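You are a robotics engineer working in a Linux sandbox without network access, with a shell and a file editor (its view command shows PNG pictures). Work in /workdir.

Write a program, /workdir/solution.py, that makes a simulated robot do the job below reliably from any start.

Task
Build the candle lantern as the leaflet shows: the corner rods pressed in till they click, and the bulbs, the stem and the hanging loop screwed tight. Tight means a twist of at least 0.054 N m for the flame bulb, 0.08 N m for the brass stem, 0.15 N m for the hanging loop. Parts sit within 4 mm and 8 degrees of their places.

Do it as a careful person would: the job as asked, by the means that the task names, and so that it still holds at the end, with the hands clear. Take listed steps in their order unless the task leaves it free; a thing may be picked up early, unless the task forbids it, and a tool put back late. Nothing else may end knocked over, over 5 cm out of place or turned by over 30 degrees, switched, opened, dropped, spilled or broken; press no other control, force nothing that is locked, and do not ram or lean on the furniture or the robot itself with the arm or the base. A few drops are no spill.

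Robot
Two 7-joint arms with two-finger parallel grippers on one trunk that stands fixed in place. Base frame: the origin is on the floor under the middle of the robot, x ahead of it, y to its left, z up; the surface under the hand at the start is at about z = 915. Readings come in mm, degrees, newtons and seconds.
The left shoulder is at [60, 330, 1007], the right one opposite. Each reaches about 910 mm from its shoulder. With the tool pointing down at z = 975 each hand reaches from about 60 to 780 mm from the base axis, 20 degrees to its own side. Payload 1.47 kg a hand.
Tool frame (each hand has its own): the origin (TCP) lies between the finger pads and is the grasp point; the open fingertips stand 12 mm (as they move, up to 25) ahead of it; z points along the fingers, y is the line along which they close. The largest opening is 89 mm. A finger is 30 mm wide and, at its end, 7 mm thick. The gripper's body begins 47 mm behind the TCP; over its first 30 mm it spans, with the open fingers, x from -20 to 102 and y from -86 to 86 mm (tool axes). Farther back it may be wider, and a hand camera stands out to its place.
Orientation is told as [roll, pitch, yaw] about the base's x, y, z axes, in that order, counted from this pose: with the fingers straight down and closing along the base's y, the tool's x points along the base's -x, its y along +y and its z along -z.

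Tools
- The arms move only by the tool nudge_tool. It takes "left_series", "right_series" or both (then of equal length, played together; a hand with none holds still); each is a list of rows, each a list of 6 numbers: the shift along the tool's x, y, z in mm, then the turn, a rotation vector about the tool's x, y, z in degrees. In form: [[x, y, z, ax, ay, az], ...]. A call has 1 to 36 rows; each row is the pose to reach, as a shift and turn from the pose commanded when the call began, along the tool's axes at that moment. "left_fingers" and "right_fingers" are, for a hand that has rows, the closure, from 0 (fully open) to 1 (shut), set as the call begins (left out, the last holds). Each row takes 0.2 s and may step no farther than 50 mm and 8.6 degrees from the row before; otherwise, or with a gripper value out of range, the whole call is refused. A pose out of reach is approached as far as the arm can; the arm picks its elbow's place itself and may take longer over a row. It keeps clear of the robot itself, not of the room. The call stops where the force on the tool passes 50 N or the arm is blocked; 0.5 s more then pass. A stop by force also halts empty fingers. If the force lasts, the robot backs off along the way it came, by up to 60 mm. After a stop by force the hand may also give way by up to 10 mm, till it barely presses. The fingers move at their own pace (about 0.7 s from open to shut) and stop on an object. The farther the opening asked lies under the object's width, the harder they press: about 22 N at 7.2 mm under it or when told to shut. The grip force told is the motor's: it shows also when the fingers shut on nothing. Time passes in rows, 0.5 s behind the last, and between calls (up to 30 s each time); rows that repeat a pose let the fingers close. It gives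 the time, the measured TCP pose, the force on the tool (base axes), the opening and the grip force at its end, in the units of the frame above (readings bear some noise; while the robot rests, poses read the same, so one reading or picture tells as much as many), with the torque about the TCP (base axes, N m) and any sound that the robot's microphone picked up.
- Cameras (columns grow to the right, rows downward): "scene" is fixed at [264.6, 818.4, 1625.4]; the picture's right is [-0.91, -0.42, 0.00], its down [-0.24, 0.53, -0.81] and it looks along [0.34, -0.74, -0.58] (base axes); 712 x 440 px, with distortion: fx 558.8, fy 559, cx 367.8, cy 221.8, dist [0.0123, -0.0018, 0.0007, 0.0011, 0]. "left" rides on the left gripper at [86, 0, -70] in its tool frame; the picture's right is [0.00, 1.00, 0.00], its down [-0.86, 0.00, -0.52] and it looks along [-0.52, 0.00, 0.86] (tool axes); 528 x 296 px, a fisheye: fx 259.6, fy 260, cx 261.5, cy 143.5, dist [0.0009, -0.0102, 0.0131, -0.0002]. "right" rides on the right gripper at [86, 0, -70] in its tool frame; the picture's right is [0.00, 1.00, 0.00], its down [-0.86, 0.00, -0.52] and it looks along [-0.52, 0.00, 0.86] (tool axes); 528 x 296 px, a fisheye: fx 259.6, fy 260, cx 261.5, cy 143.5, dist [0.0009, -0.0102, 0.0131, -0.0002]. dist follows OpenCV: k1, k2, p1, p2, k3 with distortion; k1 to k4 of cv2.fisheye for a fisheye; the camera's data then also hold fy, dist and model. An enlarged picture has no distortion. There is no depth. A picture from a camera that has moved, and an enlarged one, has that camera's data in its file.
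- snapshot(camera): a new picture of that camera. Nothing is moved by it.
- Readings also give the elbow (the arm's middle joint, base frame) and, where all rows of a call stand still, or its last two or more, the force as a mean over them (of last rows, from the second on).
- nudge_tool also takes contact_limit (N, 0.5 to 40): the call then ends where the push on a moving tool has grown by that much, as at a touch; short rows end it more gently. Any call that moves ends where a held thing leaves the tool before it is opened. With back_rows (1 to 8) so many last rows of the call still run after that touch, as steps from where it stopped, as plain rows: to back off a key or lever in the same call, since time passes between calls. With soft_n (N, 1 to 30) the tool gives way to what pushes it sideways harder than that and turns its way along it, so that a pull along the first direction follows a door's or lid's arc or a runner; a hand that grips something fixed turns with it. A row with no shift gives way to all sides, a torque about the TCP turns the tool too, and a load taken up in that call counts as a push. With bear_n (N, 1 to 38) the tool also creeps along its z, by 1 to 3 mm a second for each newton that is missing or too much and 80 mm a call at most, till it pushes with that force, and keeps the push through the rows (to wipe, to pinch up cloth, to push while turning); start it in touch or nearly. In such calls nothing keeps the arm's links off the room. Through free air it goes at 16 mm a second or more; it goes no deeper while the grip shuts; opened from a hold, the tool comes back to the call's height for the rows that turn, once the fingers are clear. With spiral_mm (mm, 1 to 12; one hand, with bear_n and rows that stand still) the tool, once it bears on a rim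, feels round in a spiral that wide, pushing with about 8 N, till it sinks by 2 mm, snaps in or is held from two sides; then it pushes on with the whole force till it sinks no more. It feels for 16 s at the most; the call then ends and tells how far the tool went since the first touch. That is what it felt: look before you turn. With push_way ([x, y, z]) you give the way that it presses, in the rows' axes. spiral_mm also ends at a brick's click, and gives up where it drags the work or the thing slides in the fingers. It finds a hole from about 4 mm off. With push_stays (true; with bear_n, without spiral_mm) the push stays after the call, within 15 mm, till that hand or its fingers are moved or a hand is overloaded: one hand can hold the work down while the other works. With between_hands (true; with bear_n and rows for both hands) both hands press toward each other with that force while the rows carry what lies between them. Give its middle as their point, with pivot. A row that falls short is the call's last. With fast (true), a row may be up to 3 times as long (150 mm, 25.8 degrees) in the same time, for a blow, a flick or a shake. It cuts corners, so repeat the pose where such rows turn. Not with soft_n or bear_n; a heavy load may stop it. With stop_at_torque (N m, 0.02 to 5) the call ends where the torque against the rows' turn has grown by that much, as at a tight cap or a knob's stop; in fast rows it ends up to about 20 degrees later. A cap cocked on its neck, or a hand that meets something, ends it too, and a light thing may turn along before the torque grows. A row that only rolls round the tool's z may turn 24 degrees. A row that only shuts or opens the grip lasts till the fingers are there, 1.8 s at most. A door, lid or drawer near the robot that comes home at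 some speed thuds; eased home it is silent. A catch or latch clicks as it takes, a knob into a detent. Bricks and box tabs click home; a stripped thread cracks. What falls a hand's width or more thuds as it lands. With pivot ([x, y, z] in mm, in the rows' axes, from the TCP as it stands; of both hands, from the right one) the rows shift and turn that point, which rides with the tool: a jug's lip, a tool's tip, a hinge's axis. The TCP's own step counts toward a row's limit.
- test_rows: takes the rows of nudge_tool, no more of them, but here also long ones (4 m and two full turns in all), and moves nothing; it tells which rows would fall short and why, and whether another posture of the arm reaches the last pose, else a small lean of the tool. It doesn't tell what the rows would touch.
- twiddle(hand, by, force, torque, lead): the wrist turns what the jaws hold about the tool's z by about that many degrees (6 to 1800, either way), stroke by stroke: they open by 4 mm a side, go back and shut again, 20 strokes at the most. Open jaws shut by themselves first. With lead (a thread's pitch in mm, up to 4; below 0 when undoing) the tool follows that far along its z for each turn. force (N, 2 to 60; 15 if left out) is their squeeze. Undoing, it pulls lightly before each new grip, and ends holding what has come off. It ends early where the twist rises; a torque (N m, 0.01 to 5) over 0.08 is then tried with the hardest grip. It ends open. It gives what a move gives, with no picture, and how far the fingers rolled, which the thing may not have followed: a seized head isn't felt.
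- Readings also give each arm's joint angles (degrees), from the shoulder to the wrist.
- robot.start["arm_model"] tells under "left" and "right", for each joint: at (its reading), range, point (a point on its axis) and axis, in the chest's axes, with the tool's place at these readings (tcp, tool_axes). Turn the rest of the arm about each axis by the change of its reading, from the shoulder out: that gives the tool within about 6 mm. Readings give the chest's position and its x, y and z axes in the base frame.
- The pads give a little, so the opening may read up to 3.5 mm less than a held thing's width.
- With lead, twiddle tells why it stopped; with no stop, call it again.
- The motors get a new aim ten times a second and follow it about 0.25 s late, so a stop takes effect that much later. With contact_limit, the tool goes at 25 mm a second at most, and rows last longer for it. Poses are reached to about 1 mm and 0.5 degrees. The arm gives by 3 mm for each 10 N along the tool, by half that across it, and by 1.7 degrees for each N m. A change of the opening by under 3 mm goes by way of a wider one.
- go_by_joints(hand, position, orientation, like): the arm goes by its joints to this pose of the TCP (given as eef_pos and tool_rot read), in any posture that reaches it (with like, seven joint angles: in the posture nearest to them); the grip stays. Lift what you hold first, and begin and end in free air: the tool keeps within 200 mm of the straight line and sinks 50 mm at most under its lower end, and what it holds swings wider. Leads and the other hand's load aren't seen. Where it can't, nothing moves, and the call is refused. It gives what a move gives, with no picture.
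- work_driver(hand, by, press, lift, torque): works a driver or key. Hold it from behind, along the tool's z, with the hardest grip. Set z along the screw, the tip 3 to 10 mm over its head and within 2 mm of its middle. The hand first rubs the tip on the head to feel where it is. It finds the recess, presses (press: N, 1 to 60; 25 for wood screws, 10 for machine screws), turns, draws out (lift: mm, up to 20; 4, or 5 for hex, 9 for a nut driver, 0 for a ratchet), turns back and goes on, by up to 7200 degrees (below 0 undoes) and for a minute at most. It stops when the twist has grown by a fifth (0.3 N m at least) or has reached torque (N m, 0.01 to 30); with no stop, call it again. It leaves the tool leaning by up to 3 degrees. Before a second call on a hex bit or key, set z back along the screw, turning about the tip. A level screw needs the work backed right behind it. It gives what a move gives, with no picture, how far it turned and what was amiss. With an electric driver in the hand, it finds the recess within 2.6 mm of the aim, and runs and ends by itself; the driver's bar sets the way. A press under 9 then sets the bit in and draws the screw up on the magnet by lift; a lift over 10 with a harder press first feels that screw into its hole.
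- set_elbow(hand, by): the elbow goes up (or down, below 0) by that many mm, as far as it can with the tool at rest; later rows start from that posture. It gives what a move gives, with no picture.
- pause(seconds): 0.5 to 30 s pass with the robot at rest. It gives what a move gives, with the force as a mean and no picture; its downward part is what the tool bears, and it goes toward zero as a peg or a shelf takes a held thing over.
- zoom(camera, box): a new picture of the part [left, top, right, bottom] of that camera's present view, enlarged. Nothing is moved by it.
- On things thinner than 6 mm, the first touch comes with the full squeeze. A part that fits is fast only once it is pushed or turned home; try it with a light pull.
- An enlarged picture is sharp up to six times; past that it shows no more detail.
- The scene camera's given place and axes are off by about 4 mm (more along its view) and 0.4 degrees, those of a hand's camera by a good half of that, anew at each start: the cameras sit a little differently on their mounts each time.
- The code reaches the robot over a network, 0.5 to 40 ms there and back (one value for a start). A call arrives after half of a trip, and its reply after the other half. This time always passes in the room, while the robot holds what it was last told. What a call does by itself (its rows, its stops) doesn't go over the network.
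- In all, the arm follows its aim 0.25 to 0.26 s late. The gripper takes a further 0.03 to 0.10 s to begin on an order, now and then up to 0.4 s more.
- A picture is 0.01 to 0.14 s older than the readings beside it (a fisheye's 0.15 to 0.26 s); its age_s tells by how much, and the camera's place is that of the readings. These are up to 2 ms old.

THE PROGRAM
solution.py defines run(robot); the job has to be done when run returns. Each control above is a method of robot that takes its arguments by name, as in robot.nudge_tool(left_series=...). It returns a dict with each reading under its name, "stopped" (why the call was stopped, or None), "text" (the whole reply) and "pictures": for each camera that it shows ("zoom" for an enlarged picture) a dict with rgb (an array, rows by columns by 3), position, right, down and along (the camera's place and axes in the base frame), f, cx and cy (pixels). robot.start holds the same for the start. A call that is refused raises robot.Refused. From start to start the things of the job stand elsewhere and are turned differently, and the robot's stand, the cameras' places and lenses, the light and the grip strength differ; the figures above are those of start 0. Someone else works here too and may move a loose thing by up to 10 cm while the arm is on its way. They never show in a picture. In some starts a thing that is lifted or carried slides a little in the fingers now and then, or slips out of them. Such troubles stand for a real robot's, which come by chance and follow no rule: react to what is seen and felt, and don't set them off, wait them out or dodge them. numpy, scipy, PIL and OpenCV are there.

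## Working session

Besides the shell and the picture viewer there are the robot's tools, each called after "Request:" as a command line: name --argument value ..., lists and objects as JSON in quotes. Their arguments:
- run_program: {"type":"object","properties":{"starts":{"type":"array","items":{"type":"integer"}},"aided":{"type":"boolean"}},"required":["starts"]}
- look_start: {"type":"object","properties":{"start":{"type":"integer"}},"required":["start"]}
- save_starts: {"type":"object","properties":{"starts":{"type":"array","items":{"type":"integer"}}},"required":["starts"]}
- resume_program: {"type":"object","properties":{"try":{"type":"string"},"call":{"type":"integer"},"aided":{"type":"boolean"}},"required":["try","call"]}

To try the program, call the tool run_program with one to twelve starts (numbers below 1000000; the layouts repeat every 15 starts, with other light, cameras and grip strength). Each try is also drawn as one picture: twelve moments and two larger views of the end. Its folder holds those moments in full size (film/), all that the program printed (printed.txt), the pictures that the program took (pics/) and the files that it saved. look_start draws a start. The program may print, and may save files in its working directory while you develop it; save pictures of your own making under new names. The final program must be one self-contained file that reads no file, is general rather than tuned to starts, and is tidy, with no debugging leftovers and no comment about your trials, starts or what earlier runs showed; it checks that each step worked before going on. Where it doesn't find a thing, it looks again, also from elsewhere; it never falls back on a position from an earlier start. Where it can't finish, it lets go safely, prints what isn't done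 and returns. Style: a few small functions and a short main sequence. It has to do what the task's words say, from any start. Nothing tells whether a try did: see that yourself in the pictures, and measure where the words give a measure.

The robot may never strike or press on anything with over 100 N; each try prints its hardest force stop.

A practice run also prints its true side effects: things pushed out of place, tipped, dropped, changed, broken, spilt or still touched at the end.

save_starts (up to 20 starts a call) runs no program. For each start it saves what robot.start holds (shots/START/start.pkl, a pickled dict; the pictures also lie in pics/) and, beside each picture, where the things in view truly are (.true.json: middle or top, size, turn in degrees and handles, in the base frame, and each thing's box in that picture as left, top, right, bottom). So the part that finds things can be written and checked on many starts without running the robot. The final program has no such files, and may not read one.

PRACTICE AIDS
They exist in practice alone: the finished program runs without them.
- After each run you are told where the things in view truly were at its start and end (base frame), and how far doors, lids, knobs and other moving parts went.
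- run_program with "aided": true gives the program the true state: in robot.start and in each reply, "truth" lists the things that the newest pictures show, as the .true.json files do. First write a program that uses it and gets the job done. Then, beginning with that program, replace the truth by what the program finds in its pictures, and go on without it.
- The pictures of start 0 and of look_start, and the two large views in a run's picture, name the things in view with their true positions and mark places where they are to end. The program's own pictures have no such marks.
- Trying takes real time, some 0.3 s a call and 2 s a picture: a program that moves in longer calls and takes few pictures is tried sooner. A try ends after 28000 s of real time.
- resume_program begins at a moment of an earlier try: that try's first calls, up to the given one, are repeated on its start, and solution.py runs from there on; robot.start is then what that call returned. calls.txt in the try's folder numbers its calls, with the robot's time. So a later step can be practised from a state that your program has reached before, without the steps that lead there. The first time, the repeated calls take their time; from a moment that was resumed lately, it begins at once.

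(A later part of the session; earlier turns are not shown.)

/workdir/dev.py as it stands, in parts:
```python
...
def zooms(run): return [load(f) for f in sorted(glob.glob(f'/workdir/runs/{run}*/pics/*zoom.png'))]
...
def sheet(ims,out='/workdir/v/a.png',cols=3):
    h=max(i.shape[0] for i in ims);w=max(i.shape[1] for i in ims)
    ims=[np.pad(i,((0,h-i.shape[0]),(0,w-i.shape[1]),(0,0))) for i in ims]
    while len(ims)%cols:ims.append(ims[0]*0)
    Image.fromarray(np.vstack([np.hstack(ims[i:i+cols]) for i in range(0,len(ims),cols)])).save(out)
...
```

```bash
cd /workdir; sed -n '/plan stem/,$p' runs/019_start5/log.txt | grep -v "elbow\|  ->" | cut -c1-200; for s in 2 4 11 12; do echo == $s; sed -n '/plan loop/,$p' runs/019_start$s/log.txt | grep -v "elbow\|  ->\|side" | cut -c1-200; done
```

```text
174 310s plan stem 27.2 right 225 -12
177 317s locate stem <634.5,-231.7,7.4 y9.2 l0.8> 0.87 [1.58 4.85]
182 323s took stem right -12 o 13.9 g 21.4 [33.7 0.49 145.1]
186 329s load stem [-0.15 -1.55 0.03 -0.4 1.42 -0.04] 0.85
187 329s host base <529.6,116.8,-0.2 y-0.1 l0.1> 0.72 [-1.7 -0.68 2.05 -0.06 0.05 -0.24]
188 331s entry [0.5 -0.03 8]
189 332s  down [1.1 1.67 -2] [3.6 3.6 -1.5]
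189 332s inserted True <1.0,1.5,64.0 y30.3 l0.1>
192 335s check stem [1.31 0.68 -0.2 -0.39 0.21 -0.11] 0.88
196 344s host base <527.9,116.8,-1.1 y0.2 l0.4> 0.79 [-1.68 0.01 -0.88 -0.29 0.17 0.25]
197 344s check stem [0.97 -0.55 -5.81 -0.69 -1.97 0.16] 0.82
203 410s    ! twiddle fingers rolled: 1060.0 | strokes: 7
203 410s tw <529.6,118.5,208.4 y175.1 l179.5> [0.4 0.4 -0.7]
204 454s    ! twiddle fingers rolled: 415.0 | strokes: 5 | stopped: the twist at the wrist rose to the torque asked for
204 454s tw <529.5,118.2,206.6 y-72.3 l179.3> [0.2 -1.3 0.6]
204 454s torque 0.25
205 462s    ! twiddle fingers rolled: 60.0 | strokes: 1
205 462s tw <529.4,118.5,206.6 y-132.1 l179.5> [-0.4 -0.2 -0.2]
205 462s torque 0.35
206 476s    ! twiddle fingers rolled: 60.0 | strokes: 2
206 476s tw <529.7,118.0,206.4 y-131.0 l179.4> [-0.3 0.1 0.1]
208 477s check stem [-0.79 0.91 0.43 -0.07 0.49 -0.75] 0.79
211 480s side
213 484s side
213 484s plan top frame 31.9 left 0 0
215 486s locate top frame <499.9,366.6,-0.4 y2.6 l0.0> 0.66 [0.32 0.07]
220 492s took top frame left 0 o 27.9 g 22.3 [-0.64 -0.09 77.9]
223 496s  slid? 0.68 0.67 [0.11 0.46 -0.99 -0.12 0.72 0.01]
223 496s load top frame [0.08 0.48 -0.91 -0.1 0.72 0.02] 0.68
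224 496s host base <527.8,116.8,-0.8 y0.2 l0.4> 0.75 [-0.11 0.02 0.26 -0.03 0.01 0.04]
226 499s entry [-0.67 -0.09 41]
227 502s  down [-0.37 -0.19 0.98] [-0.2 1.2 -1.9]
227 502s inserted True <-0.4,0.0,167.5 y0.1 l0.2>
230 504s check top frame [0.11 -0.24 1.76 0.33 -0.22 -0.05] 0.77
230 504s plan rosette 30.2 left 300 0
232 508s locate rosette <361.0,186.9,0.3 y-1.3 l0.0> 0.88 [0.87 -0.28]
236 512s took rosette left 0 o 33.4 g 23.2 [-0.08 0.31 25.6]
239 516s load rosette [-1 1.13 -0.59 0.26 0.47 0.02] 0.84
240 516s host base <527.6,116.2,-1.1 y0.2 l0.3> 0.7 [-0.16 -0.61 -0.35 0.07 -0.08 0.03]
242 519s entry [0.23 -0.31 21.1]
243 521s  down [0.43 0.59 1.65] [0 -0.3 0.5]
243 521s inserted True <0.6,0.6,228.1 y29.9 l0.3>
246 523s check rosette [0.54 0.66 1.55 1.27 -0.84 -0.6] 0.81
249 527s side
251 531s side
251 531s plan loop 30.6 left 180 0
254 537s locate loop <359.8,80.1,0.4 y78.3 l0.0> 0.84 [0.9 -0.36]
257 541s took loop left 0 o 6.3 g 22.5 [-0.14 -0.41 46.4]
260 546s  slid? 0.65 0.67 [1.95 1.98 -4.81 0.92 -1.5 0.21]
260 546s load loop [-1.17 2.03 -0.45 0.29 -0.25 0.14] 0.65
261 546s host base <527.7,116.5,-0.4 y0.1 l0.4> 0.67 [0.09 0.29 0.76 -0.06 -0 -0.13]
263 549s entry [-0.15 0.19 8.64]
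264 550s  down [0.15 -1.51 -1.16] [0.9 -2.6 -0.1]
264 550s inserted True <0.2,-1.4,238.8 y179.8 l0.1>
267 552s check loop [0.05 -0.26 -1.44 0.29 -0.04 -0.41] 0.76
272 560s grip 6.2 [-0.1 3.1 0.5] 24.4
273 564s loop turn None [0.52 -0.76 0.81 0.29 -0.03 179.9] [1.9 2.1 3.7] [0.08 0.09 0.04]
276 570s grip 6.2 [-0.7 2.2 0.3] 24.5
277 574s loop turn None [0.94 -0.48 1.48 0.26 -0.15 179.8] [3.6 2.2 4.6] [0.02 0.06 0.05]
280 580s grip 6.4 [-1 3.1 0.8] 24.5
281 584s loop turn None [0.54 -0.28 0.87 -0.25 0.11 -179.8] [2.1 3.1 3.5] [0.02 0.08 0.01]
284 589s grip 6.3 [0.2 2.5 1.8] 24.5
285 593s loop turn None [0.44 -0.33 0.67 -0.07 -0.05 179.8] [0.7 3.5 2.9] [-0.02 0.03 0]
288 599s grip 6.1 [1.1 2.7 2.9] 24.3
289 603s loop turn None [0.45 -0.7 0.03 0.14 -0.13 179.9] [0.8 3.5 2.6] [-0.01 0.06 0.01]
292 609s grip 6.3 [-0.1 2.1 2.7] 24.5
293 613s loop turn None [0.01 -0.32 0.39 -0.14 0.13 -179.9] [0.3 2.6 2.6] [0.01 0.07 0.02]
296 618s grip 6.3 [-0.5 3.6 2] 24.3
297 623s loop turn None [0.62 -0.18 0.2 -0.11 0.1 -179.9] [-0.4 3.1 3] [0 0.05 0.02]
304 633s side
306 637s side
== 2
283 548s plan loop 24.3 right 0 28
286 554s locate loop <421.9,-304.5,0.7 y10.0 l0.0> 0.75 [-0.07 -0.05]
289 559s took loop right 28 o 6.6 g 22.3 [-23.8 0.05 42.6]
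293 565s load loop [-0.49 -0.58 -0.44 0.22 0.31 0.74] 0.86
294 565s host base <517.2,130.8,0.1 y36.2 l0.3> 0.69 [-3.02 -0.33 2.3 0.18 0.13 -0.54]
296 568s entry [-0.29 -0.11 8.13]
297 569s  down [-1.29 -0.01 -1.17] [0.4 0.6 2.8]
297 569s inserted True <-0.8,0.9,238.8 y0.2 l0.3>
300 571s check loop [1.08 -0.25 -0.31 -0.52 0.71 -0.57] 0.79
308 588s grip 6.3 [-0.6 0.3 0.5] 60
309 592s loop turn None [3.95 0.02 0.4 0.3 0.04 179.5] [6.3 0.6 1.9] [-0.01 -0.1 0.05]
312 598s grip 6.2 [-0.6 0.7 0.1] 60.3
313 602s loop turn None [3.14 -0.13 0.92 -0.4 -0.37 -179.9] [6.3 3.9 3.2] [0.18 -0.15 0.01]
316 608s grip 6.7 [-1.6 0.2 -0.6] 60.4
317 612s loop turn None [2.47 -0.46 0.08 0.45 0.13 179.6] [6.4 2.3 4] [0.17 -0.18 0.04]
320 618s grip 6.7 [-0.3 1 0.1] 60.3
321 622s loop turn None [2.3 -0.4 0.77 0.11 0 179.7] [7.2 2.9 3.1] [0.16 -0.24 0.02]
324 628s grip 6.5 [0.2 -1.1 -0.1] 60.3
325 632s loop turn None [2.27 0.01 0.71 -0.26 -0.08 -179.7] [7.4 2.2 3.1] [0.2 -0.21 0.02]
328 638s grip 5.9 [1.4 -1.6 1.1] 60.3
329 642s loop turn None [2.3 0.03 0.37 0.42 0.12 179.8] [9.3 0.9 4] [0.23 -0.23 0.02]
332 648s grip 6.5 [0.4 -1.9 2.5] 60.4
333 653s loop turn None [2.62 0.09 -0.52 0.77 -0.4 179.6] [7.5 2.1 2.5] [0.13 -0.24 0.08]
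== 4
278 529s plan loop 26 left 0 12
280 532s locate loop <740.4,186.2,-0.9 y48.6 l0.0> 0.75 [0.21 -0.34]
286 538s took loop left 12 o 6.6 g 28.1 [-11.4 -0.75 45.5]
289 542s load loop [-0.51 -0.61 0 0.24 -0.33 0.32] 0.89
290 542s host base <523.1,114.7,-1.6 y-11.4 l0.3> 0.69 [0.49 -0.12 -0.09 -0.09 0 0.11]
292 545s entry [0.28 -0 7.83]
293 547s  down [-1.12 -0.7 3.83] [-0.3 0.3 0.4]
294 548s  bear [-0.92 0.3 -1.57] [0.7 1.9 9.1]
294 548s inserted True <-1.0,0.2,238.4 y0.3 l0.1>
297 551s check loop [-0.31 0.44 1.06 -0.36 0.3 -0.41] 0.8
303 559s grip 6.5 [-0.1 0 -0.2] 13.5
304 563s loop turn None [-0.78 -0.03 0.54 -0.11 0.04 -179.7] [-3.3 0.3 4.6] [0 0.08 0.05]
307 568s grip 6.6 [-0.8 0 -0.3] 13.6
308 573s loop turn None [-0.38 0.3 0.92 -0.06 -0.1 -179.8] [-1.1 0 3.2] [-0.02 0 0]
311 578s grip 6.2 [-0.1 -0.6 -0.2] 13.6
312 582s loop turn None [-0.41 0.14 0.69 -0.08 -0.02 -179.9] [0.6 0 3.1] [-0.01 0 0.03]
315 587s grip 6.3 [0.6 -0.1 -0.1] 13.7
316 591s loop turn None [-0.49 -0.13 0.84 -0.15 -0.02 -179.9] [0.8 -0.7 2.6] [0.03 -0.01 0.04]
319 596s grip 6.5 [0.6 -0.1 1] 13.8
320 600s loop turn None [0.45 -0.07 0.26 -0.13 0.1 -179.9] [0.6 0.6 3.1] [0.01 0.01 0.03]
323 605s grip 6.1 [0.4 2.3 1.4] 13.9
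324 610s loop turn None [-0.3 -0.16 0.13 0.06 0.19 -179.8] [0 1.9 3.7] [0.03 0.04 0.02]
327 615s grip 6.3 [0.2 0.8 3.4] 14
328 619s loop turn None [0.27 -0.16 0.01 0.16 -0.02 -179.8] [0 0.3 1.8] [-0.03 0 0.04]
== 11
270 525s plan loop 22.2 right 180 -36
274 534s locate loop <322.1,103.1,0.4 y-65.9 l0.0> 0.78 [-1.61 1.69]
277 539s took loop right -36 o 6.8 g 25.9 [27.1 0.5 38.8]
281 544s load loop [-1.19 2.17 0.24 0.44 -0.4 -0.17] 0.75
282 544s host base <455.2,137.2,0.1 y-10.9 l0.3> 0.76 [0.28 3.83 0.58 0.06 -0.01 -0.56]
283 546s entry [0.34 -0.38 7.55]
284 548s  down [-0.56 -0.38 -1.55] [-0.2 1.4 2.6]
284 548s inserted True <-0.4,-0.4,238.5 y0.0 l0.2>
287 550s check loop [1.34 -0.3 -1.44 -0.65 -0.13 1.07] 0.81
296 567s grip 6.6 [-0.8 -2.9 0.7] 15.4
297 571s loop turn None [-1.12 0.71 0.77 -0.11 0.07 179.9] [-0.9 -3.3 3] [0.01 0.01 0.02]
300 577s grip 6.3 [1.2 -2.6 -0.9] 15.7
301 581s loop turn None [0.01 0.19 1.33 0.36 0.3 179.9] [1.1 -3.1 3.2] [0 0.06 0.04]
304 586s grip 6.6 [-1 -2.8 0] 15.6
305 591s loop turn None [-0.7 0.26 1.16 0.12 -0 -179.9] [-2.8 -3.4 3.7] [-0.05 0.06 0.02]
308 596s grip 6.2 [0.5 -1.1 3] 15.7
309 600s loop turn None [-0.56 0.09 0.57 0.28 -0.04 -179.9] [-1.7 -0.9 2.5] [-0.05 -0.01 -0.02]
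312 605s grip 6.5 [1.3 -2.5 3.4] 15.5
313 610s loop turn None [-1.11 0.11 -0.37 0.14 -0.25 -180] [-2.8 -1 3.1] [0.01 0.03 0.01]
316 615s grip 6.5 [-0.1 -0.8 3.6] 15.6
317 619s loop turn None [-0.79 0.15 0.02 0.14 0.02 -179.8] [-2.9 -0.3 1.6] [0.01 0.02 0.02]
320 625s grip 6.5 [-0.6 0.4 2.8] 15.9
321 630s loop turn None [0.3 -0.1 0.18 -0.11 0.3 179.9] [-2.1 -0.7 2.8] [0.03 0.09 0.02]
== 12
263 510s plan loop 30.6 left 0 0
266 513s locate loop <330.1,202.0,-1.2 y31.5 l0.0> 0.84 [-0.11 -0.63]
270 518s took loop left 0 o 6.4 g 27.2 [-0.42 -0.17 47.7]
274 523s load loop [0.45 0.57 0.07 -0 -0.7 0.27] 0.82
275 523s host base <512.9,93.9,-1.4 y-11.8 l0.1> 0.71 [-0.16 0.38 0.31 0.01 0.07 0.11]
276 525s entry [-0.07 0.54 8.1]
277 526s  down [-0.47 -0.06 -2.1] [0.1 -0.1 0.1]
277 526s inserted True <-0.7,0.0,237.9 y-0.3 l0.4>
280 529s check loop [0.54 -0.4 -1.76 -0.31 -0.05 -0.27] 0.85
287 538s grip 6.7 [0.4 1 -0.4] 15.3
288 542s loop turn None [1.35 -0.62 0.68 -0.26 -0.16 -180] [5.6 -1.1 1.1] [-0.03 -0.19 0.02]
291 547s grip 6.2 [0 1 0] 15.4
292 551s loop turn None [0.65 -0.2 1.21 0.13 -0.02 179.9] [2.7 0.6 4] [0.08 -0.08 0.03]
295 557s grip 6.5 [-0.1 1.5 0.4] 15.5
296 561s loop turn None [0.98 -0.37 1.16 0.26 0.24 179.9] [6 -0.6 3.2] [0.09 0.11 0.03]
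299 567s grip 6.3 [0.3 0.5 3.5] 15.4
300 571s loop turn None [1.34 -0.34 -0.18 -0.11 -0.06 -179.8] [5.9 -1.8 2.8] [0.02 0.01 0.03]
303 577s grip 6.4 [-0.2 0.2 1.3] 15.3
304 581s loop turn None [1.13 -0.26 0.39 0.32 0.05 179.8] [6 -0.6 3.7] [0.01 -0.13 0.01]
307 587s grip 6.3 [0.5 0.5 3.4] 15.3
308 591s loop turn None [1.03 -0.36 -0.05 -0.05 0 -180] [4.9 -1 1.7] [0.05 0.09 0.02]
311 597s grip 6.3 [1.5 0.5 2.8] 15.2
312 601s loop turn None [0.17 -0.29 0.21 -0.16 0.16 -180] [2.5 0.2 2.3] [0.03 -0.2 0.01]
```

```bash
cd /workdir && for s in 4 12; do grep "stop_at_torque" runs/019_start$s/trace.txt | sed 's/{.*} //; s/J=.*\]//' | cut -c1-200; done; for s in 2 4 11 12 0 3 9; do echo == $s; sed -n '/plan stem/,/plan top/p' runs/019_start$s/log.txt | grep  "tw\|inserted\|heard\|torque" | cut -c1-150; done
```

```text
304 563.0 nudge_tool left rows=18 p=[522.5, 114.0, 1197.1] r=[0.0, 0.0, -11.5] F=[-3.3, 0.3, 4.6] M=[0.0, 0.08, 0.05] o=6.5 g=27.4  
308 572.6 nudge_tool left rows=18 p=[522.4, 114.0, 1195.6] r=[-0.1, 0.0, -11.6] F=[-1.1, 0.0, 3.2] M=[-0.02, 0.0, 0.0] o=6.6 g=27.5  
312 581.8 nudge_tool left rows=18 p=[522.4, 114.1, 1193.9] r=[-0.1, 0.0, -11.6] F=[0.6, 0.0, 3.1] M=[-0.01, 0.0, 0.03] o=6.2 g=27.8  
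316 591.0 nudge_tool left rows=18 p=[522.2, 114.2, 1192.3] r=[-0.1, -0.1, -11.6] F=[0.8, -0.7, 2.6] M=[0.03, -0.01, 0.04] o=6.3 g=27.5  
320 600.2 nudge_tool left rows=18 p=[522.8, 113.8, 1191.5] r=[0.0, -0.1, -11.5] F=[0.6, 0.6, 3.1] M=[0.01, 0.01, 0.03] o=6.5 g=27.6  
324 609.5 nudge_tool left rows=18 p=[522.3, 113.8, 1191.0] r=[0.1, 0.0, -11.5] F=[0.0, 1.9, 3.7] M=[0.03, 0.04, 0.02] o=6.1 g=28.2  
328 619.1 nudge_tool left rows=18 p=[522.6, 113.7, 1190.4] r=[0.0, 0.1, -11.5] F=[0.0, 0.3, 1.8] M=[-0.03, 0.0, 0.04] o=6.3 g=27.3  
288 541.7 nudge_tool left rows=18 p=[514.4, 94.3, 1196.6] r=[-0.1, -0.2, -12.2] F=[5.6, -1.1, 1.1] M=[-0.03, -0.19, 0.02] o=6.7 g=27.4  
292 551.4 nudge_tool left rows=18 p=[514.4, 94.1, 1194.7] r=[0.0, -0.2, -12.1] F=[2.7, 0.6, 4.0] M=[0.08, -0.08, 0.03] o=6.2 g=27.7  
296 561.0 nudge_tool left rows=18 p=[514.4, 94.3, 1192.3] r=[-0.1, -0.3, -12.0] F=[6.0, -0.6, 3.2] M=[0.09, 0.11, 0.03] o=6.5 g=27.9  
300 571.1 nudge_tool left rows=18 p=[514.6, 94.4, 1192.1] r=[-0.1, -0.3, -12.3] F=[5.9, -1.8, 2.8] M=[0.02, 0.01, 0.03] o=6.3 g=27.5  
304 581.2 nudge_tool left rows=18 p=[514.7, 94.5, 1191.5] r=[-0.1, -0.3, -12.0] F=[6.0, -0.6, 3.7] M=[0.01, -0.13, 0.01] o=6.4 g=27.0  
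308 590.9 nudge_tool left rows=18 p=[514.5, 94.3, 1191.1] r=[-0.1, -0.2, -12.1] F=[4.9, -1.0, 1.7] M=[0.05, 0.09, 0.02] o=6.3 g=27.6  
312 601.2 nudge_tool left rows=18 p=[514.0, 94.3, 1190.7] r=[0.0, -0.2, -12.2] F=[2.5, 0.2, 2.3] M=[0.03, -0.2, 0.01] o=6.3 g=28.0  
== 2
222 372s inserted True <-0.4,-0.5,63.6 y0.3 l0.2>
237 449s    ! twiddle fingers rolled: 1050.0 | strokes: 7
237 449s tw <519.5,130.7,208.8 y-174.2 l179.7> [-0.2 0.8 0.3]
238 492s    ! twiddle fingers rolled: 415.0 | strokes: 5 | stopped: it turns too hard, or the strokes slip, at about 0.15 N m
238 492s tw <519.6,130.2,207.0 y-61.1 l179.6> [0.2 -0.1 -0.3]
== 4
207 336s inserted True <1.3,2.1,66.2 y150.5 l0.5>
224 414s    ! twiddle fingers rolled: 1060.0 | strokes: 7
224 414s tw <523.0,114.0,207.3 y174.4 l179.8> [1.1 -0.6 0]
225 468s    ! twiddle fingers rolled: 440.0 | strokes: 6 | stopped: the twist at the wrist rose to the torque asked for
225 468s tw <522.5,114.0,206.1 y-50.9 l179.7> [-1.1 -0.1 -0.4]
== 11
204 333s inserted True <1.4,-0.3,65.1 y60.2 l0.2>
219 410s    ! twiddle fingers rolled: 1050.0 | strokes: 7
219 410s tw <454.1,134.3,208.7 y-176.3 l179.6> [0.2 0.2 0.4]
220 453s    ! twiddle fingers rolled: 401.0 | strokes: 5 | stopped: the twist at the wrist rose to the torque asked for
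220 453s tw <454.5,134.3,208.0 y-37.7 l179.4> [-0.2 0.1 0.3]
220 453s torque 0.25
221 461s    ! twiddle fingers rolled: 60.0 | strokes: 1
221 461s tw <454.6,134.2,208.0 y-97.7 l179.2> [0.1 0.1 -1.1]
221 461s torque 0.35
222 467s    ! twiddle fingers rolled: 60.0 | strokes: 1
222 467s tw <454.3,134.4,207.5 y-157.9 l179.1> [0.3 0.7 0]
== 12
199 330s inserted True <-0.3,-0.6,64.0 y-29.9 l0.2>
215 417s    ! twiddle fingers rolled: 1240.0 | strokes: 8
215 417s tw <513.8,94.3,207.6 y172.4 l179.5> [-0.2 0 0.2]
216 449s    ! twiddle fingers rolled: 210.0 | strokes: 4 | stopped: the twist at the wrist rose to the torque asked for
216 449s tw <514.4,94.1,207.1 y-42.7 l179.9> [-0.1 0.1 -0.2]
== 0
222 398s inserted True <0.6,0.5,67.9 y0.2 l0.4>
223 399s    ! nudge_tool heard: thud
234 416s    ! twiddle fingers rolled: 0.0 | strokes: 0 | stopped: the jaws are shut, and hold nothing
234 416s tw <535.0,125.9,214.1 y-23.5 l180.0> [0.1 -0.5 -0.1]
== 3
230 397s inserted True <0.6,-2.4,62.8 y119.7 l0.6>
243 480s    ! twiddle fingers rolled: 1230.0 | strokes: 8
243 480s tw <431.5,80.9,210.6 y175.7 l179.1> [0 0.5 0.4]
244 536s    ! twiddle fingers rolled: 389.0 | strokes: 7 | stopped: it turns too hard, or the strokes slip, at about 0.15 N m
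244 536s tw <431.3,81.0,209.6 y-52.7 l179.0> [0.4 -0.2 0.1]
244 536s torque 0.25
245 543s    ! twiddle fingers rolled: 60.0 | strokes: 1
245 543s tw <431.6,81.8,209.6 y-112.6 l179.1> [0 -0.3 -0.3]
245 543s torque 0.35
246 549s    ! twiddle fingers rolled: 60.0 | strokes: 1
246 549s tw <431.9,81.5,209.5 y-172.5 l178.9> [-0.1 0.1 0.4]
== 9
243 408s inserted True <-0.2,-1.3,63.5 y44.9 l0.0>
257 478s    ! twiddle fingers rolled: 1050.0 | strokes: 7
257 478s tw <475.5,-20.3,208.1 y-114.5 l179.4> [0.8 0.2 0.4]
258 523s    ! twiddle fingers rolled: 389.0 | strokes: 5 | stopped: it turns too hard, or the strokes slip, at about 0.15 N m
258 523s tw <474.6,-20.6,206.4 y17.0 l179.6> [1.1 0 0.5]
258 523s torque 0.25
259 530s    ! twiddle fingers rolled: 60.0 | strokes: 1
259 530s tw <474.8,-20.4,206.4 y-42.8 l179.7> [0 -0.3 0.2]
259 530s torque 0.35
260 536s    ! twiddle fingers rolled: 60.0 | strokes: 1
260 536s tw <476.0,-20.6,206.3 y-102.9 l179.7> [0 0.7 -0.3]
```

```bash
cd /workdir && python3 - <<'E'
from dev import *
ims=[]
for s in (4,12):
    P=zooms(f'019_start{s}')
    for f in sorted(glob.glob(f'runs/019_start{s}/o*_side.jpg'))[1::2]: ims.append(np.array(Image.open(f)))
    
P=zooms('019_start4');ims+= [P[-1].rgb,P[-2].rgb,zooms('019_start12')[-1].rgb]
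sheet(ims)
E
```

```text
(no output)
```

View /workdir/v/a.png

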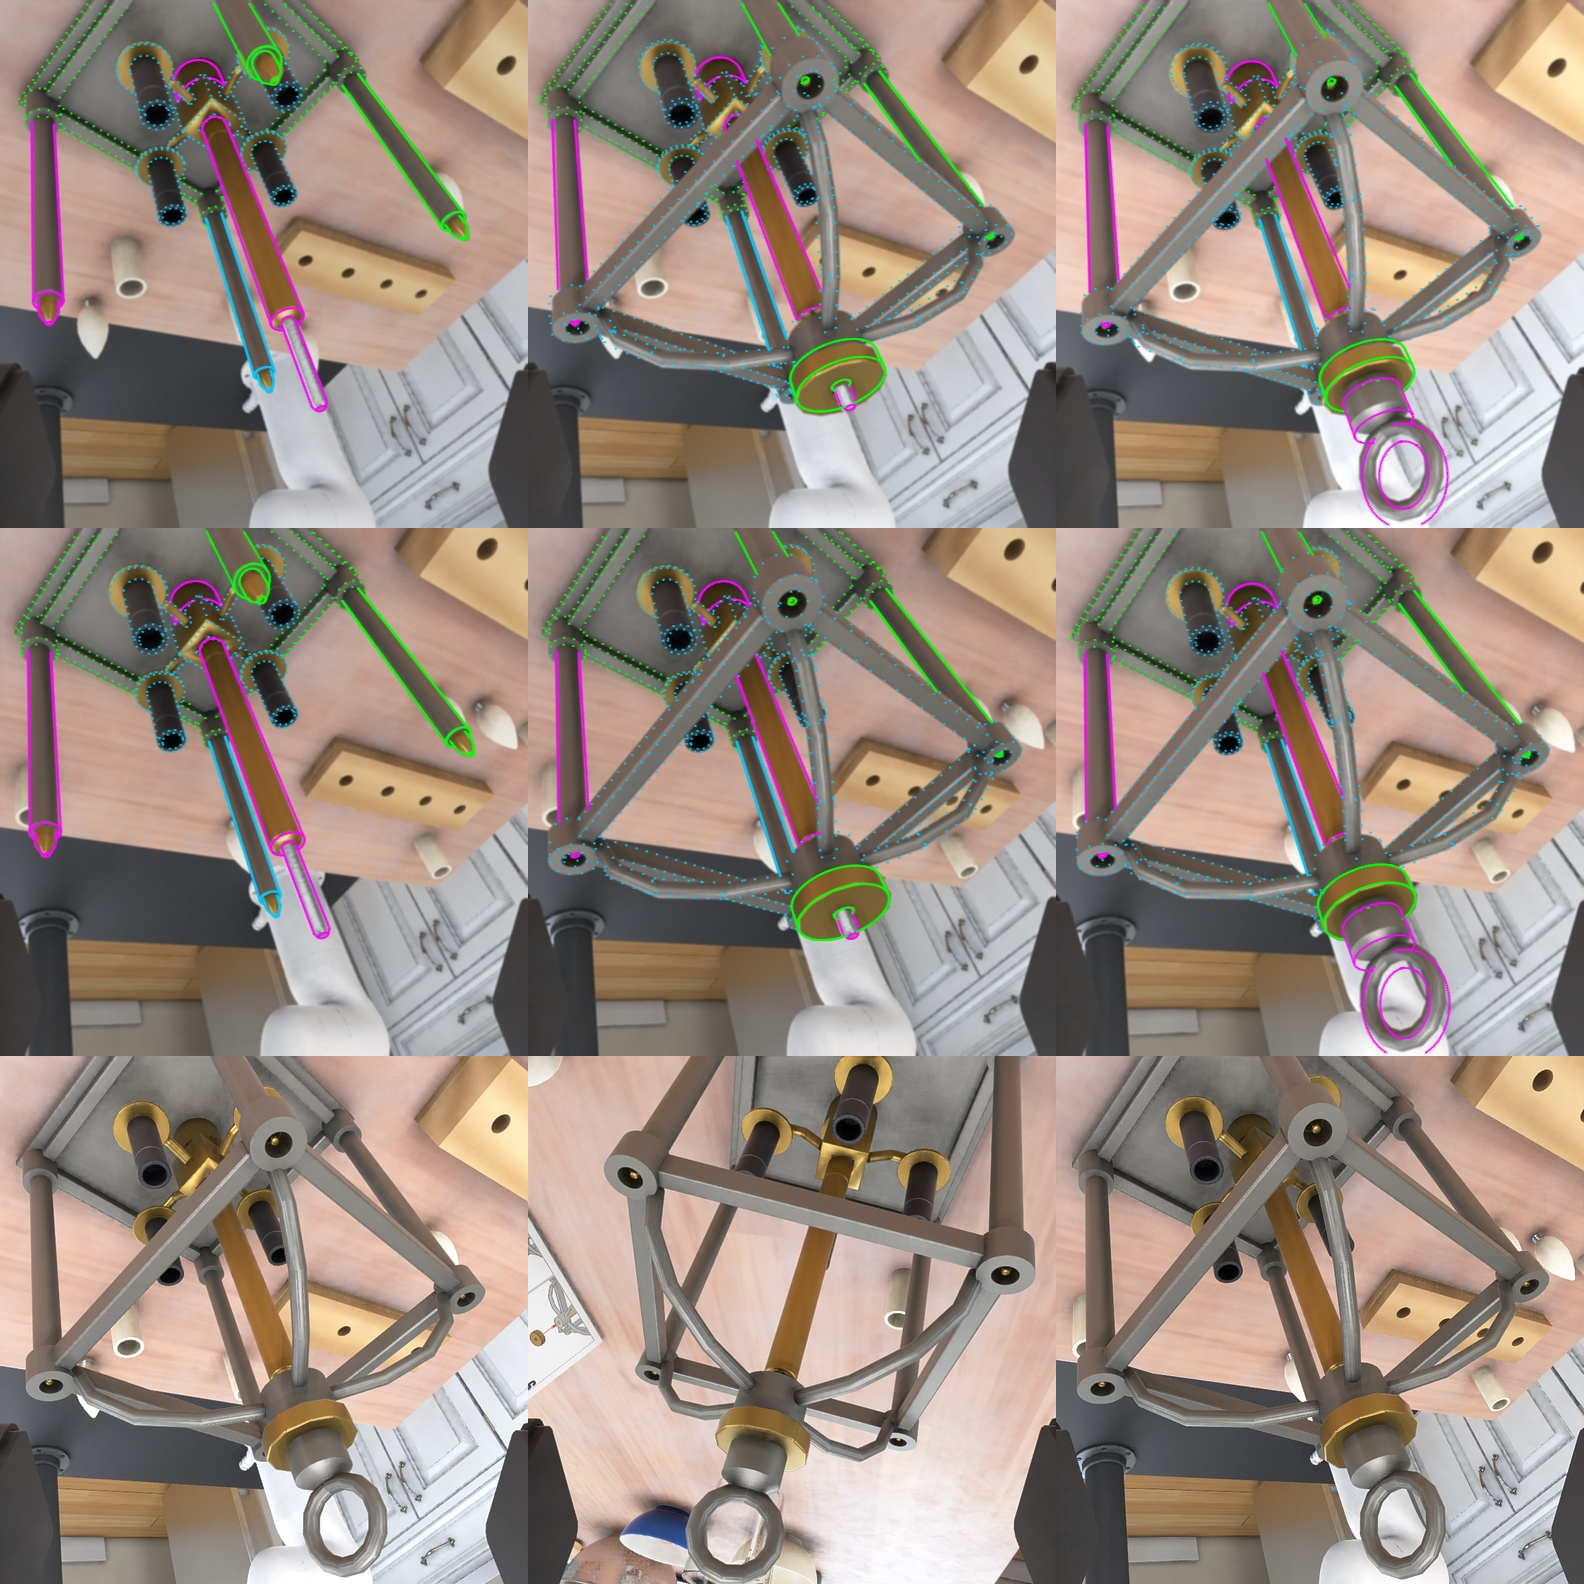

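```bash
cd /workdir && sed -n '/plan stem/,/plan top/p' runs/019_start0/log.txt | grep -v "elbow\|  ->" | cut -c1-160 | head -12; sed -n '/plan ros/,$p' runs/019_start9/log.txt | grep -v "elbow\|  ->" | cut -c1-200|head -30;  sed -n '/plan loop/,$p' runs/019_start3/log.txt | head -3; grep -h "small\|site\|base down\|took base" runs/019_start{0,3,9}/log.txt | cut -c1-330; grep -h "TROUBLE\|left the tool\|slid?\|spiral\|False" runs/019*/log.txt | cut -c1-200 | grep -v "slid? 0.[67]"
```

```text
201 357s plan stem 26.8 right 0 12
204 361s locate stem <614.2,-330.5,6.6 y1.7 l0.5> 0.82 [-0.69 1.71]
212 370s took stem right 12 o 14.1 g 20.8 [-31.8 0.35 143.6]
215 375s load stem [0.11 2.04 -0.8 0.52 1.29 0.07] 0.78
216 375s host base <534.3,124.1,0.9 y36.1 l0.4> 0.73 [0.24 -0.01 0.8 0.1 -0.05 -0.51]
219 378s entry [0.26 0.33 6.98]
220 379s  down [-0.34 0.23 4.08] [0.1 0.4 1.8]
221 381s  bear [-1.04 0.33 3.78] [-1.2 0.5 8.9]
222 398s    ! nudge_tool the right tool went since the first touch: [0.1, 0.5, -1.9]
222 398s  spiral [-0.84 0.73 1.88] [0.2 -1.4 8.8]
222 398s inserted True <0.6,0.5,67.9 y0.2 l0.4>
223 399s    ! nudge_tool heard: thud
287 572s plan rosette 23.2 left 240 -28
290 577s locate rosette <356.1,-86.2,1.7 y-0.6 l0.0> 0.84 [-4.21 -2.76]
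298 584s took rosette left -28 o 27.9 g 4.2 [13 1.68 31.8]
300 587s TROUBLE the fingers did not close on the rosette
300 587s plan rosette 23.5 left 240 -20
303 591s locate rosette <360.8,-87.5,2.4 y-4.2 l0.0> 0.83 [4.72 -1.34]
306 594s took rosette left -20 o 26.4 g 2.5 [10.2 0.44 31.6]
308 596s TROUBLE the fingers did not close on the rosette
308 596s plan rosette 23.2 left 255 -28
311 601s locate rosette <360.7,-88.7,3.0 y-4.9 l0.0> 0.74 [-0.11 -1.17]
317 606s took rosette left -28 o 27.2 g 2.9 [12.4 1.15 29.9]
319 609s TROUBLE the fingers did not close on the rosette
319 609s plan rosette 23.5 left 255 -20
322 613s locate rosette <362.4,-86.5,3.3 y-5.6 l0.0> 0.75 [1.71 2.17]
328 618s took rosette left -20 o 24.4 g 2.3 [10.3 -0.01 31]
330 621s TROUBLE the fingers did not close on the rosette
330 621s CRASH Traceback (most recent call last):
  File "solution.py", line 1228, in run
    try: experiment(robot)
         ~~~~~~~~~~^^^^^^^
  File "solution.py", line 1251, in experiment
    hand,g=put(bench,ROSETTE,base,shift(z=226.5),18);t=let_go(hand,base,shift(z=226.5));check(hand,t)
    ^^^^^^
TypeError: cannot unpack non-iterable NoneType object

289 603s plan loop -1 None 0 0
289 603s CRASH Traceback (most recent call last):
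  File "solution.py", line 1228, in run
89 170s small [[spacer 1.61 587 245 0] [sleeve 1.48 343 126 0] [bulb 1.47 413 -70 0] [bulb 1.45 489 -215 0] [sleeve 1.42 324 -124 0] [sleeve 1.39 532 -295 0] [loop 1.38 326 -216 0] [sleeve 1.35 754 -151 0] [bulb 1.28 470 47 0] [bulb 1.25 389 69 96] [rosette 0.69 848 -437 0]]
89 170s site <600.2,51.6,0.0 y8.9 l0.0> <535.0,125.0,0.0 y35.9 l0.0> 388.3 97.8
95 210s took base left 0 o 12 g 21.6 [-0.05 -0.06 51.4]
98 217s base down <534.9,124.7,1.1 y-53.9 l0.3> [-0.4 0.1 -11]
90 170s small [[spacer 1.58 504 1 0] [bulb 1.57 501 -370 0] [rosette 1.56 520 -84 0] [loop 1.46 529 109 0] [bulb 1.45 369 -163 0] [bulb 1.41 513 -265 0] [bulb 1.36 335 -364 96] [sleeve 1.35 405 -69 0] [sleeve 1.34 521 -183 0] [sleeve 1.31 331 -244 0] [sleeve 1.06 831 231 90]]
90 170s site <653.3,-25.1,0.0 y-22.9 l0.0> <430.0,80.0,0.0 y-58.9 l0.0> 614.1 0
99 217s took base right 0 o 12 g 27.6 [-0.06 1.43 50.8]
102 224s base down <430.5,80.5,3.9 y-58.9 l0.2> [0.1 0.2 -10.3]
112 210s small [[rosette 1.5 360 -83 0] [bulb 1.47 498 -362 0] [sleeve 1.43 342 -399 0] [sleeve 1.42 432 -111 0] [bulb 1.41 563 -241 0] [bulb 1.4 498 119 0] [loop 1.37 393 82 0] [spacer 1.37 666 142 0] [sleeve 1.32 350 -246 0] [sleeve 1.32 550 -329 0] [bulb 1.26 743 33 0]]
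112 210s site <581.1,-23.8,0.0 y-12.2 l0.0> <475.0,-20.0,0.0 y-30.2 l0.0> 332.4 0
120 243s took base left 0 o 11.7 g 24.8 [-0.33 2.28 51.3]
123 249s base down <475.0,-20.8,1.1 y-30.3 l0.1> [0.4 -1.1 -10.7]
222 398s  spiral [-0.84 0.73 1.88] [0.2 -1.4 8.8]
94 198s TROUBLE the cross slipped out of the fingers
141 270s inserted False <68.6,67.6,17.6 y45.4 l0.9>
241 488s  slid? 0.48 0.71 [-0.63 -0.49 3.25 0.28 0.04 0.33]
171 305s  spiral [0.39 1.11 1.38] [1 -0.6 0.5]
300 587s TROUBLE the fingers did not close on the rosette
308 596s TROUBLE the fingers did not close on the rosette
319 609s TROUBLE the fingers did not close on the rosette
330 621s TROUBLE the fingers did not close on the rosette
```

```bash
cd /workdir && grep -h -A1 "elbow" runs/019_start{11,3}/log.txt | grep -v "^--" | cut -c1-150 | head -24; grep -c elbow runs/019*/log.txt; grep -h "  ->" runs/019*/log.txt | awk '{print $7}' | sort -n | sed -n '1,3p;$p'; grep -h "reach\|short" runs/019*/log.txt | cut -c1-200 | head
```

```text
1 6s   elbow right [-1.3 -28.7 -17.5 91.9 -9 115.2 9.4] [-36.9 -342.4 1286.6] <289.4,-479.5,342.0 y-30.0 l179.7>
2 8s    ! set_elbow right hand out of reach, approached as far as the arm can: row 1
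2 8s      -> right [-32.3 -26.4 -0.5 92.2 -0.1 114.1 -2.9] [-8.1 -286.1 1296.3] <289.6,-479.2,341.9 y-29.9 l179.9>
7 19s   elbow left [-0.7 16.5 -21.8 55.5 8.1 103.4 108.8] [187.5 350.7 1276.4] <570.5,469.1,305.9 y127.8 l174.0>
8 20s    ! set_elbow left hand out of reach, approached as far as the arm can: row 1
8 20s      -> left [-0.7 16.4 -21.8 55.5 8.1 103.4 108.8] [186.5 350.8 1275.9] <570.6,468.8,306.0 y127.7 l174.0>
10 22s   elbow left [6.2 -17.2 -25.5 87.9 -7.6 107.6 84.1] [20.2 355.3 1301.1] <372.8,500.0,315.4 y104.7 l179.9>
11 22s    ! set_elbow left hand out of reach, approached as far as the arm can: row 1
11 22s      -> left [6.1 -17.1 -25.5 87.8 -7.6 107.6 84.1] [22.9 358.7 1300.8] <372.8,500.0,315.5 y104.8 l179.9>
13 28s   elbow left [52.6 -17 -25 87.7 -7.6 107.7 -69] [49.7 376.5 1301.5] <398.1,217.5,316.7 y-95.2 l179.9>
14 29s    ! set_elbow left hand out of reach, approached as far as the arm can: row 1
14 29s      -> left [52.6 -17 -25 87.7 -7.6 107.6 -68.9] [49.7 376.5 1301.5] <398.2,217.7,316.6 y-95.1 l179.9>
16 31s   elbow left [35.8 18.9 -38.1 54.5 11.8 104.1 -118.8] [188.6 278.3 1270.3] <582.6,239.6,307.1 y-122.0 l174.1>
17 32s    ! set_elbow left hand out of reach, approached as far as the arm can: row 1
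17 32s      -> left [35.9 18.8 -38.1 54.6 11.8 104.1 -118.8] [188.6 278.3 1270.3] <582.4,239.5,306.8 y-122.0 l174.1>
19 37s   elbow left [18.6 -32.7 -26.3 91.5 -15.9 117.4 18.4] [-45 391.4 1277.3] <289.8,479.2,341.7 y29.9 l179.7>
20 38s    ! set_elbow left hand out of reach, approached as far as the arm can: row 1
20 38s      -> left [7.9 -30.2 -21.7 91.9 -12.2 116 13.3] [-39.7 363.4 1285.2] <289.9,479.1,341.6 y29.8 l179.8>
21 40s   elbow right [-39 -14.9 20.9 86.6 5.5 107.6 71.4] [49.5 -297.1 1302.2] <414.0,-402.3,316.2 y-88.6 l179.7>
22 41s    ! set_elbow right hand out of reach, approached as far as the arm can: row 1
22 41s      -> right [-39 -15 20.8 86.7 5.5 107.6 71.4] [49.5 -297.1 1302.2] <413.8,-402.4,316.2 y-88.6 l179.7>
24 43s   elbow right [-26.4 19.2 29.9 52.4 -9.4 104.3 117.8] [197.7 -371.5 1268.4] <592.6,-389.5,308.0 y-118.9 l173.7>
25 43s    ! set_elbow right hand out of reach, approached as far as the arm can: row 1
25 43s      -> right [-26.4 19.3 29.8 52.4 -9.4 104.3 117.7] [197.7 -371.5 1268.4] <592.8,-389.8,307.2 y-118.9 l173.8>
runs/019_start0/log.txt:50
runs/019_start11/log.txt:74
runs/019_start12/log.txt:76
runs/019_start2/log.txt:68
runs/019_start3/log.txt:60
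runs/019_start4/log.txt:68
runs/019_start5/log.txt:58
runs/019_start9/log.txt:72
-38.2
-38.1
-35.7
41.1
2 7s    ! set_elbow right hand out of reach, approached as far as the arm can: row 1
8 19s    ! set_elbow left hand out of reach, approached as far as the arm can: row 1
11 22s    ! set_elbow left hand out of reach, approached as far as the arm can: row 1
14 29s    ! set_elbow left hand out of reach, approached as far as the arm can: row 1
17 31s    ! set_elbow left hand out of reach, approached as far as the arm can: row 1
20 37s    ! set_elbow left hand out of reach, approached as far as the arm can: row 1
28 46s    ! set_elbow right hand out of reach, approached as far as the arm can: row 1
35 61s    ! set_elbow right hand out of reach, approached as far as the arm can: row 1
38 65s    ! set_elbow right hand out of reach, approached as far as the arm can: row 1
42 97s    ! set_elbow left hand out of reach, approached as far as the arm can: row 1
```

```bash
cd /workdir && f() { grep -v "elbow\|  ->" $1 | grep -B$3 -A$4 "$2" | cut -c1-170; }; for r in runs/019*; do f $r/log.txt "slipped out" 3 10;  f $r/log.txt "inserted False" 11 2; f $r/log.txt "slid? 0.48" 3 6;  f $r/log.txt "171 305s  spiral" 8 2; done; grep -l "slipped out" runs/019*/log.txt;  grep -l "slid? 0.48" runs/019*/log.txt; grep -l "inserted False" runs/019*/log.txt; grep -c "heard: snap" runs/019*/log.txt;  grep -h "heard" runs/019*/log.txt | cut -d'!' -f2 | sort | uniq -c
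```

```text
86 188s plan cross 28.8 left 0 0
88 190s locate cross <661.8,367.8,-1.2 y16.3 l0.0> 0.79 [-1.29 0.01]
93 197s took cross left 0 o 25.9 g 21.4 [-0.38 -0.29 43.1]
94 198s TROUBLE the cross slipped out of the fingers
104 214s large cross 0.58 0.8 <657.2,367.0,0.0 y16.0 l0.0>
104 214s plan cross 28.8 left 0 0
106 219s locate cross <656.6,367.4,-1.7 y15.9 l0.0> 0.8 [-0.59 0.39]
110 224s took cross left 0 o 26.2 g 20.1 [0.38 -0.43 43.4]
114 229s load cross [-0.9 -0.61 0.39 0.07 0.79 -0.08] 0.71
115 229s host base <518.6,132.7,-1.4 y36.5 l0.2> 0.8 [0.06 1.18 -0.04 0.32 -0.01 -0.01]
116 230s entry [-0.39 0.19 44.3]
117 232s  down [1.11 -0.21 21.5] [-1.6 -0.7 -1.2]
118 235s  bear [0.71 -0.71 -0.36] [-3.1 -0.1 6.3]
118 235s inserted True <0.4,-1.1,30.6 y-90.2 l0.3>
120 238s plan rod 25.1 right 330 20
124 248s locate rod <644.7,-84.3,8.2 y-11.0 l0.3> 0.87 [-0.07 -0.33]
131 256s took rod right 20 o 11.8 g 20.6 [-46.6 0.1 118]
135 263s  slid? 0.61 0.82 [0.99 -0.83 -2.87 0.19 1.06 0.1]
135 263s load rod [0.99 -0.83 -2.87 0.19 1.06 0.1] 0.82
136 263s host base <516.9,129.9,0.2 y35.9 l0.1> 0.76 [-2.98 -1.19 1.62 -0.24 -0.02 -0.61]
137 264s entry [0.49 0 19.1]
138 266s  down [0.89 1.3 2.15] [1.7 1.4 -1.2]
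139 268s  bear [0.69 1.2 2.15] [-1.2 -1.3 12]
140 269s  bear [0.69 1.1 2.15] [0.2 0.1 13.6]
141 270s  bear [0.59 1 2.15] [0.9 0.9 14.8]
141 270s inserted False <68.6,67.6,17.6 y45.4 l0.9>
142 272s press <68.7,67.4,17.6 y45.4 l0.8> [-0.3 -1.2 11]
144 275s plan rod 30.9 right 60 0
232 476s plan top frame 31.9 left 0 0
234 479s locate top frame <420.7,412.1,-0.9 y40.3 l0.0> 0.63 [0.49 -0.4]
237 483s took top frame left 0 o 28.1 g 26.9 [-0.47 0.97 78.1]
241 488s  slid? 0.48 0.71 [-0.63 -0.49 3.25 0.28 0.04 0.33]
241 488s load top frame [-0.63 -0.49 3.25 0.28 0.04 0.33] 0.71
242 488s host base <522.6,114.8,-2.0 y-11.4 l0.3> 0.77 [0.09 -0.24 -0.08 -0.07 0.03 -0.02]
246 493s entry [-0.48 0.15 41.2]
247 495s  down [-0.18 -1.05 0.98] [-0.2 0.5 -2.8]
247 495s inserted True <-0.4,-1.2,167.5 y0.0 l0.3>
250 498s check top frame [0.03 -0.47 1.7 0.22 -0.3 -0.16] 0.76
159 282s locate rod <615.7,-136.6,8.2 y12.6 l0.5> 0.85 [-2.24 0.34]
163 288s took rod right 6 o 12 g 20.7 [-14.2 0.63 124.1]
166 291s load rod [0.33 2.53 -0.24 0.29 0.81 0.01] 0.83
167 291s host base <531.3,117.5,-2.2 y0.2 l0.0> 0.71 [-0.73 0.69 -2.83 -0.25 0.26 -0.03]
168 293s entry [-0.01 0.11 19.9]
169 294s  down [0.09 -0.49 18.3] [0.5 0.7 -0.1]
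170 297s  bear [-0.61 -0.49 18] [0.1 0.4 12.3]
171 305s    ! nudge_tool the right tool went since the first touch: [1.2, 1.3, -16.6] | heard: snap | stopped in row 3 (right hand): it sank and bears again, or is held f
171 305s  spiral [0.39 1.11 1.38] [1 -0.6 0.5]
171 305s inserted True <67.5,-65.0,16.9 y44.9 l0.5>
172 307s press <68.4,-64.5,16.9 y45.0 l1.0> [0.1 -1.8 12.6]
runs/019_start2/log.txt
runs/019_start4/log.txt
runs/019_start2/log.txt
runs/019_start0/log.txt:1
runs/019_start11/log.txt:0
runs/019_start12/log.txt:1
runs/019_start2/log.txt:2
runs/019_start3/log.txt:0
runs/019_start4/log.txt:2
runs/019_start5/log.txt:2
runs/019_start9/log.txt:0
      7  nudge_tool heard: snap
      1  nudge_tool heard: thud
      1  nudge_tool the right tool went since the first touch: [1.2, 1.3, -16.6] | heard: snap | stopped in row 3 (right hand): it sank and bears again, or is held from two sides; the commanded pose is now the measured one
```

```bash
cd /workdir && grep -c "heard: snap" runs/019*/trace.txt; grep -h "heard" runs/019*/trace.txt | sed 's/.*heard/heard/' | cut -c1-40 | sort | uniq -c; grep -h "heard" runs/019_start{11,3}/trace.txt | sed 's/J=[^]]*\]//' | cut -c1-260;  sed -n '93,95p' runs/019_start2/trace.txt | sed 's/J=[^]]*\]//' | cut -c1-300; grep -h "inserted" runs/019*/log.txt | awk '{print $5}' | tr -d '<' | awk -F, '{if ($1>60||$1<-60) printf "%s,%s,%s ", $1,$2,$3}'
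```

```text
runs/019_start0/trace.txt:4
runs/019_start11/trace.txt:4
runs/019_start12/trace.txt:4
runs/019_start2/trace.txt:4
runs/019_start3/trace.txt:4
runs/019_start4/trace.txt:4
runs/019_start5/trace.txt:4
runs/019_start9/trace.txt:4
      7 heard: snap
      1 heard: snap | stopped in row 3 (right ha
      3 heard: snap | stopped in row 5 (left han
     21 heard: snap | stopped in row 5 (right ha
      1 heard: thud
121 227.1 nudge_tool left rows=5 {'contact_limit': 5} p=[534.1, 187.7, 1057.1] r=[0.1, 27.7, 168.8] F=[0.4, -0.7, -1.0] M=[-0.03, -0.07, -0.03] o=11.9 g=23.1  heard: snap | stopped in row 5 (left hand): touch
142 257.9 nudge_tool right rows=5 {'contact_limit': 5} p=[402.6, 213.9, 1055.8] r=[0.1, 5.6, -115.9] F=[-2.6, -1.4, -0.2] M=[0.02, 0.08, -0.05] o=12.1 g=23.7  heard: snap | stopped in row 5 (right hand): touch
163 283.5 nudge_tool right rows=5 {'contact_limit': 5} p=[379.4, 83.0, 1055.6] r=[0.4, -1.3, -126.6] F=[-0.4, -0.2, -0.4] M=[0.1, 0.06, 0.0] o=12.3 g=23.6  heard: snap | stopped in row 5 (right hand): touch
182 306.7 nudge_tool right rows=5 {'contact_limit': 5} p=[509.6, 59.6, 1056.0] r=[0.4, 5.7, -136.6] F=[0.7, -0.3, 0.5] M=[0.05, 0.04, 0.02] o=12.0 g=23.9  heard: snap | stopped in row 5 (right hand): touch
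155 295.1 nudge_tool right rows=5 {'contact_limit': 5} p=[522.2, 59.1, 1057.3] r=[0.1, -0.8, -139.4] F=[-1.3, -2.7, 0.1] M=[-0.04, 0.04, 0.02] o=12.0 g=25.5  heard: snap | stopped in row 5 (right hand): touch
174 320.2 nudge_tool right rows=5 {'contact_limit': 5} p=[453.1, 171.9, 1056.1] r=[0.1, 4.5, -133.3] F=[-2.4, -1.9, -1.1] M=[0.03, 0.09, -0.05] o=12.1 g=25.5  heard: snap | stopped in row 5 (right hand): touch
193 346.5 nudge_tool right rows=5 {'contact_limit': 5} p=[341.8, 103.9, 1057.4] r=[-0.2, -0.9, -121.3] F=[0.3, -0.7, 0.6] M=[0.03, -0.08, 0.0] o=12.0 g=25.2  heard: snap | stopped in row 5 (right hand): touch
211 371.9 nudge_tool right rows=5 {'contact_limit': 5} p=[411.5, -8.3, 1055.5] r=[-0.1, -1.4, -134.8] F=[-3.6, -2.8, 1.7] M=[-0.07, 0.0, -0.02] o=12.1 g=25.7  heard: snap | stopped in row 5 (right hand): touch
93 197.0 nudge_tool left rows=2 {'left_fingers': 0.8143243243243243} p=[662.4, 367.7, 956.9] r=[0.1, -0.2, -163.4] F=[0.8, -0.2, 0.2] M=[-0.05, -0.01, 0.01] o=25.9 g=21.4  
94 198.3 nudge_tool left rows=4 {} p=[661.1, 366.8, 1001.5] r=[0.0, -0.1, -163.4] F=[-0.2, 0.0, -0.4] M=[0.01, -0.01, -0.01] o=16.2 g=0.0  
95 199.7 nudge_tool left rows=2 {'left_fingers': 0.31955922865013775} p=[661.1, 366.8, 1001.3] r=[0.0, -0.1, -163.4] F=[-0.7, 0.2, -1.0] M=[0.0, -0.02, -0.01] o=60.5 g=0.1  
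66.7,64.8,16.0 -65.4,65.3,15.3 -65.9,-67.0,14.9 67.5,-67.0,16.9 66.2,65.7,16.3 -65.7,66.6,15.0 -65.6,-66.8,15.4 66.6,-66.2,14.1 65.9,66.1,15.0 -66.1,65.8,15.3 -66.3,-66.9,14.3 66.4,-66.4,15.1 68.6,67.6,17.6 -65.9,65.9,14.4 -66.4,-66.4,14.9 67.1,-66.2,15.2 66.4,65.7,16.8 -66.5,65.1,15.0 -66.4,-66.3,15.8 66.4,-67.6,15.0 66.3,66.1,15.4 -65.1,66.9,16.5 -63.6,-63.5,15.5 66.3,-66.8,15.1 65.6,66.7,14.1 -65.8,65.6,16.4 -66.7,-66.2,15.4 67.5,-65.0,16.9 67.2,66.7,15.5 -66.2,66.3,16.9 -66.2,-66.8,15.4 66.7,-66.4,14.9 
```

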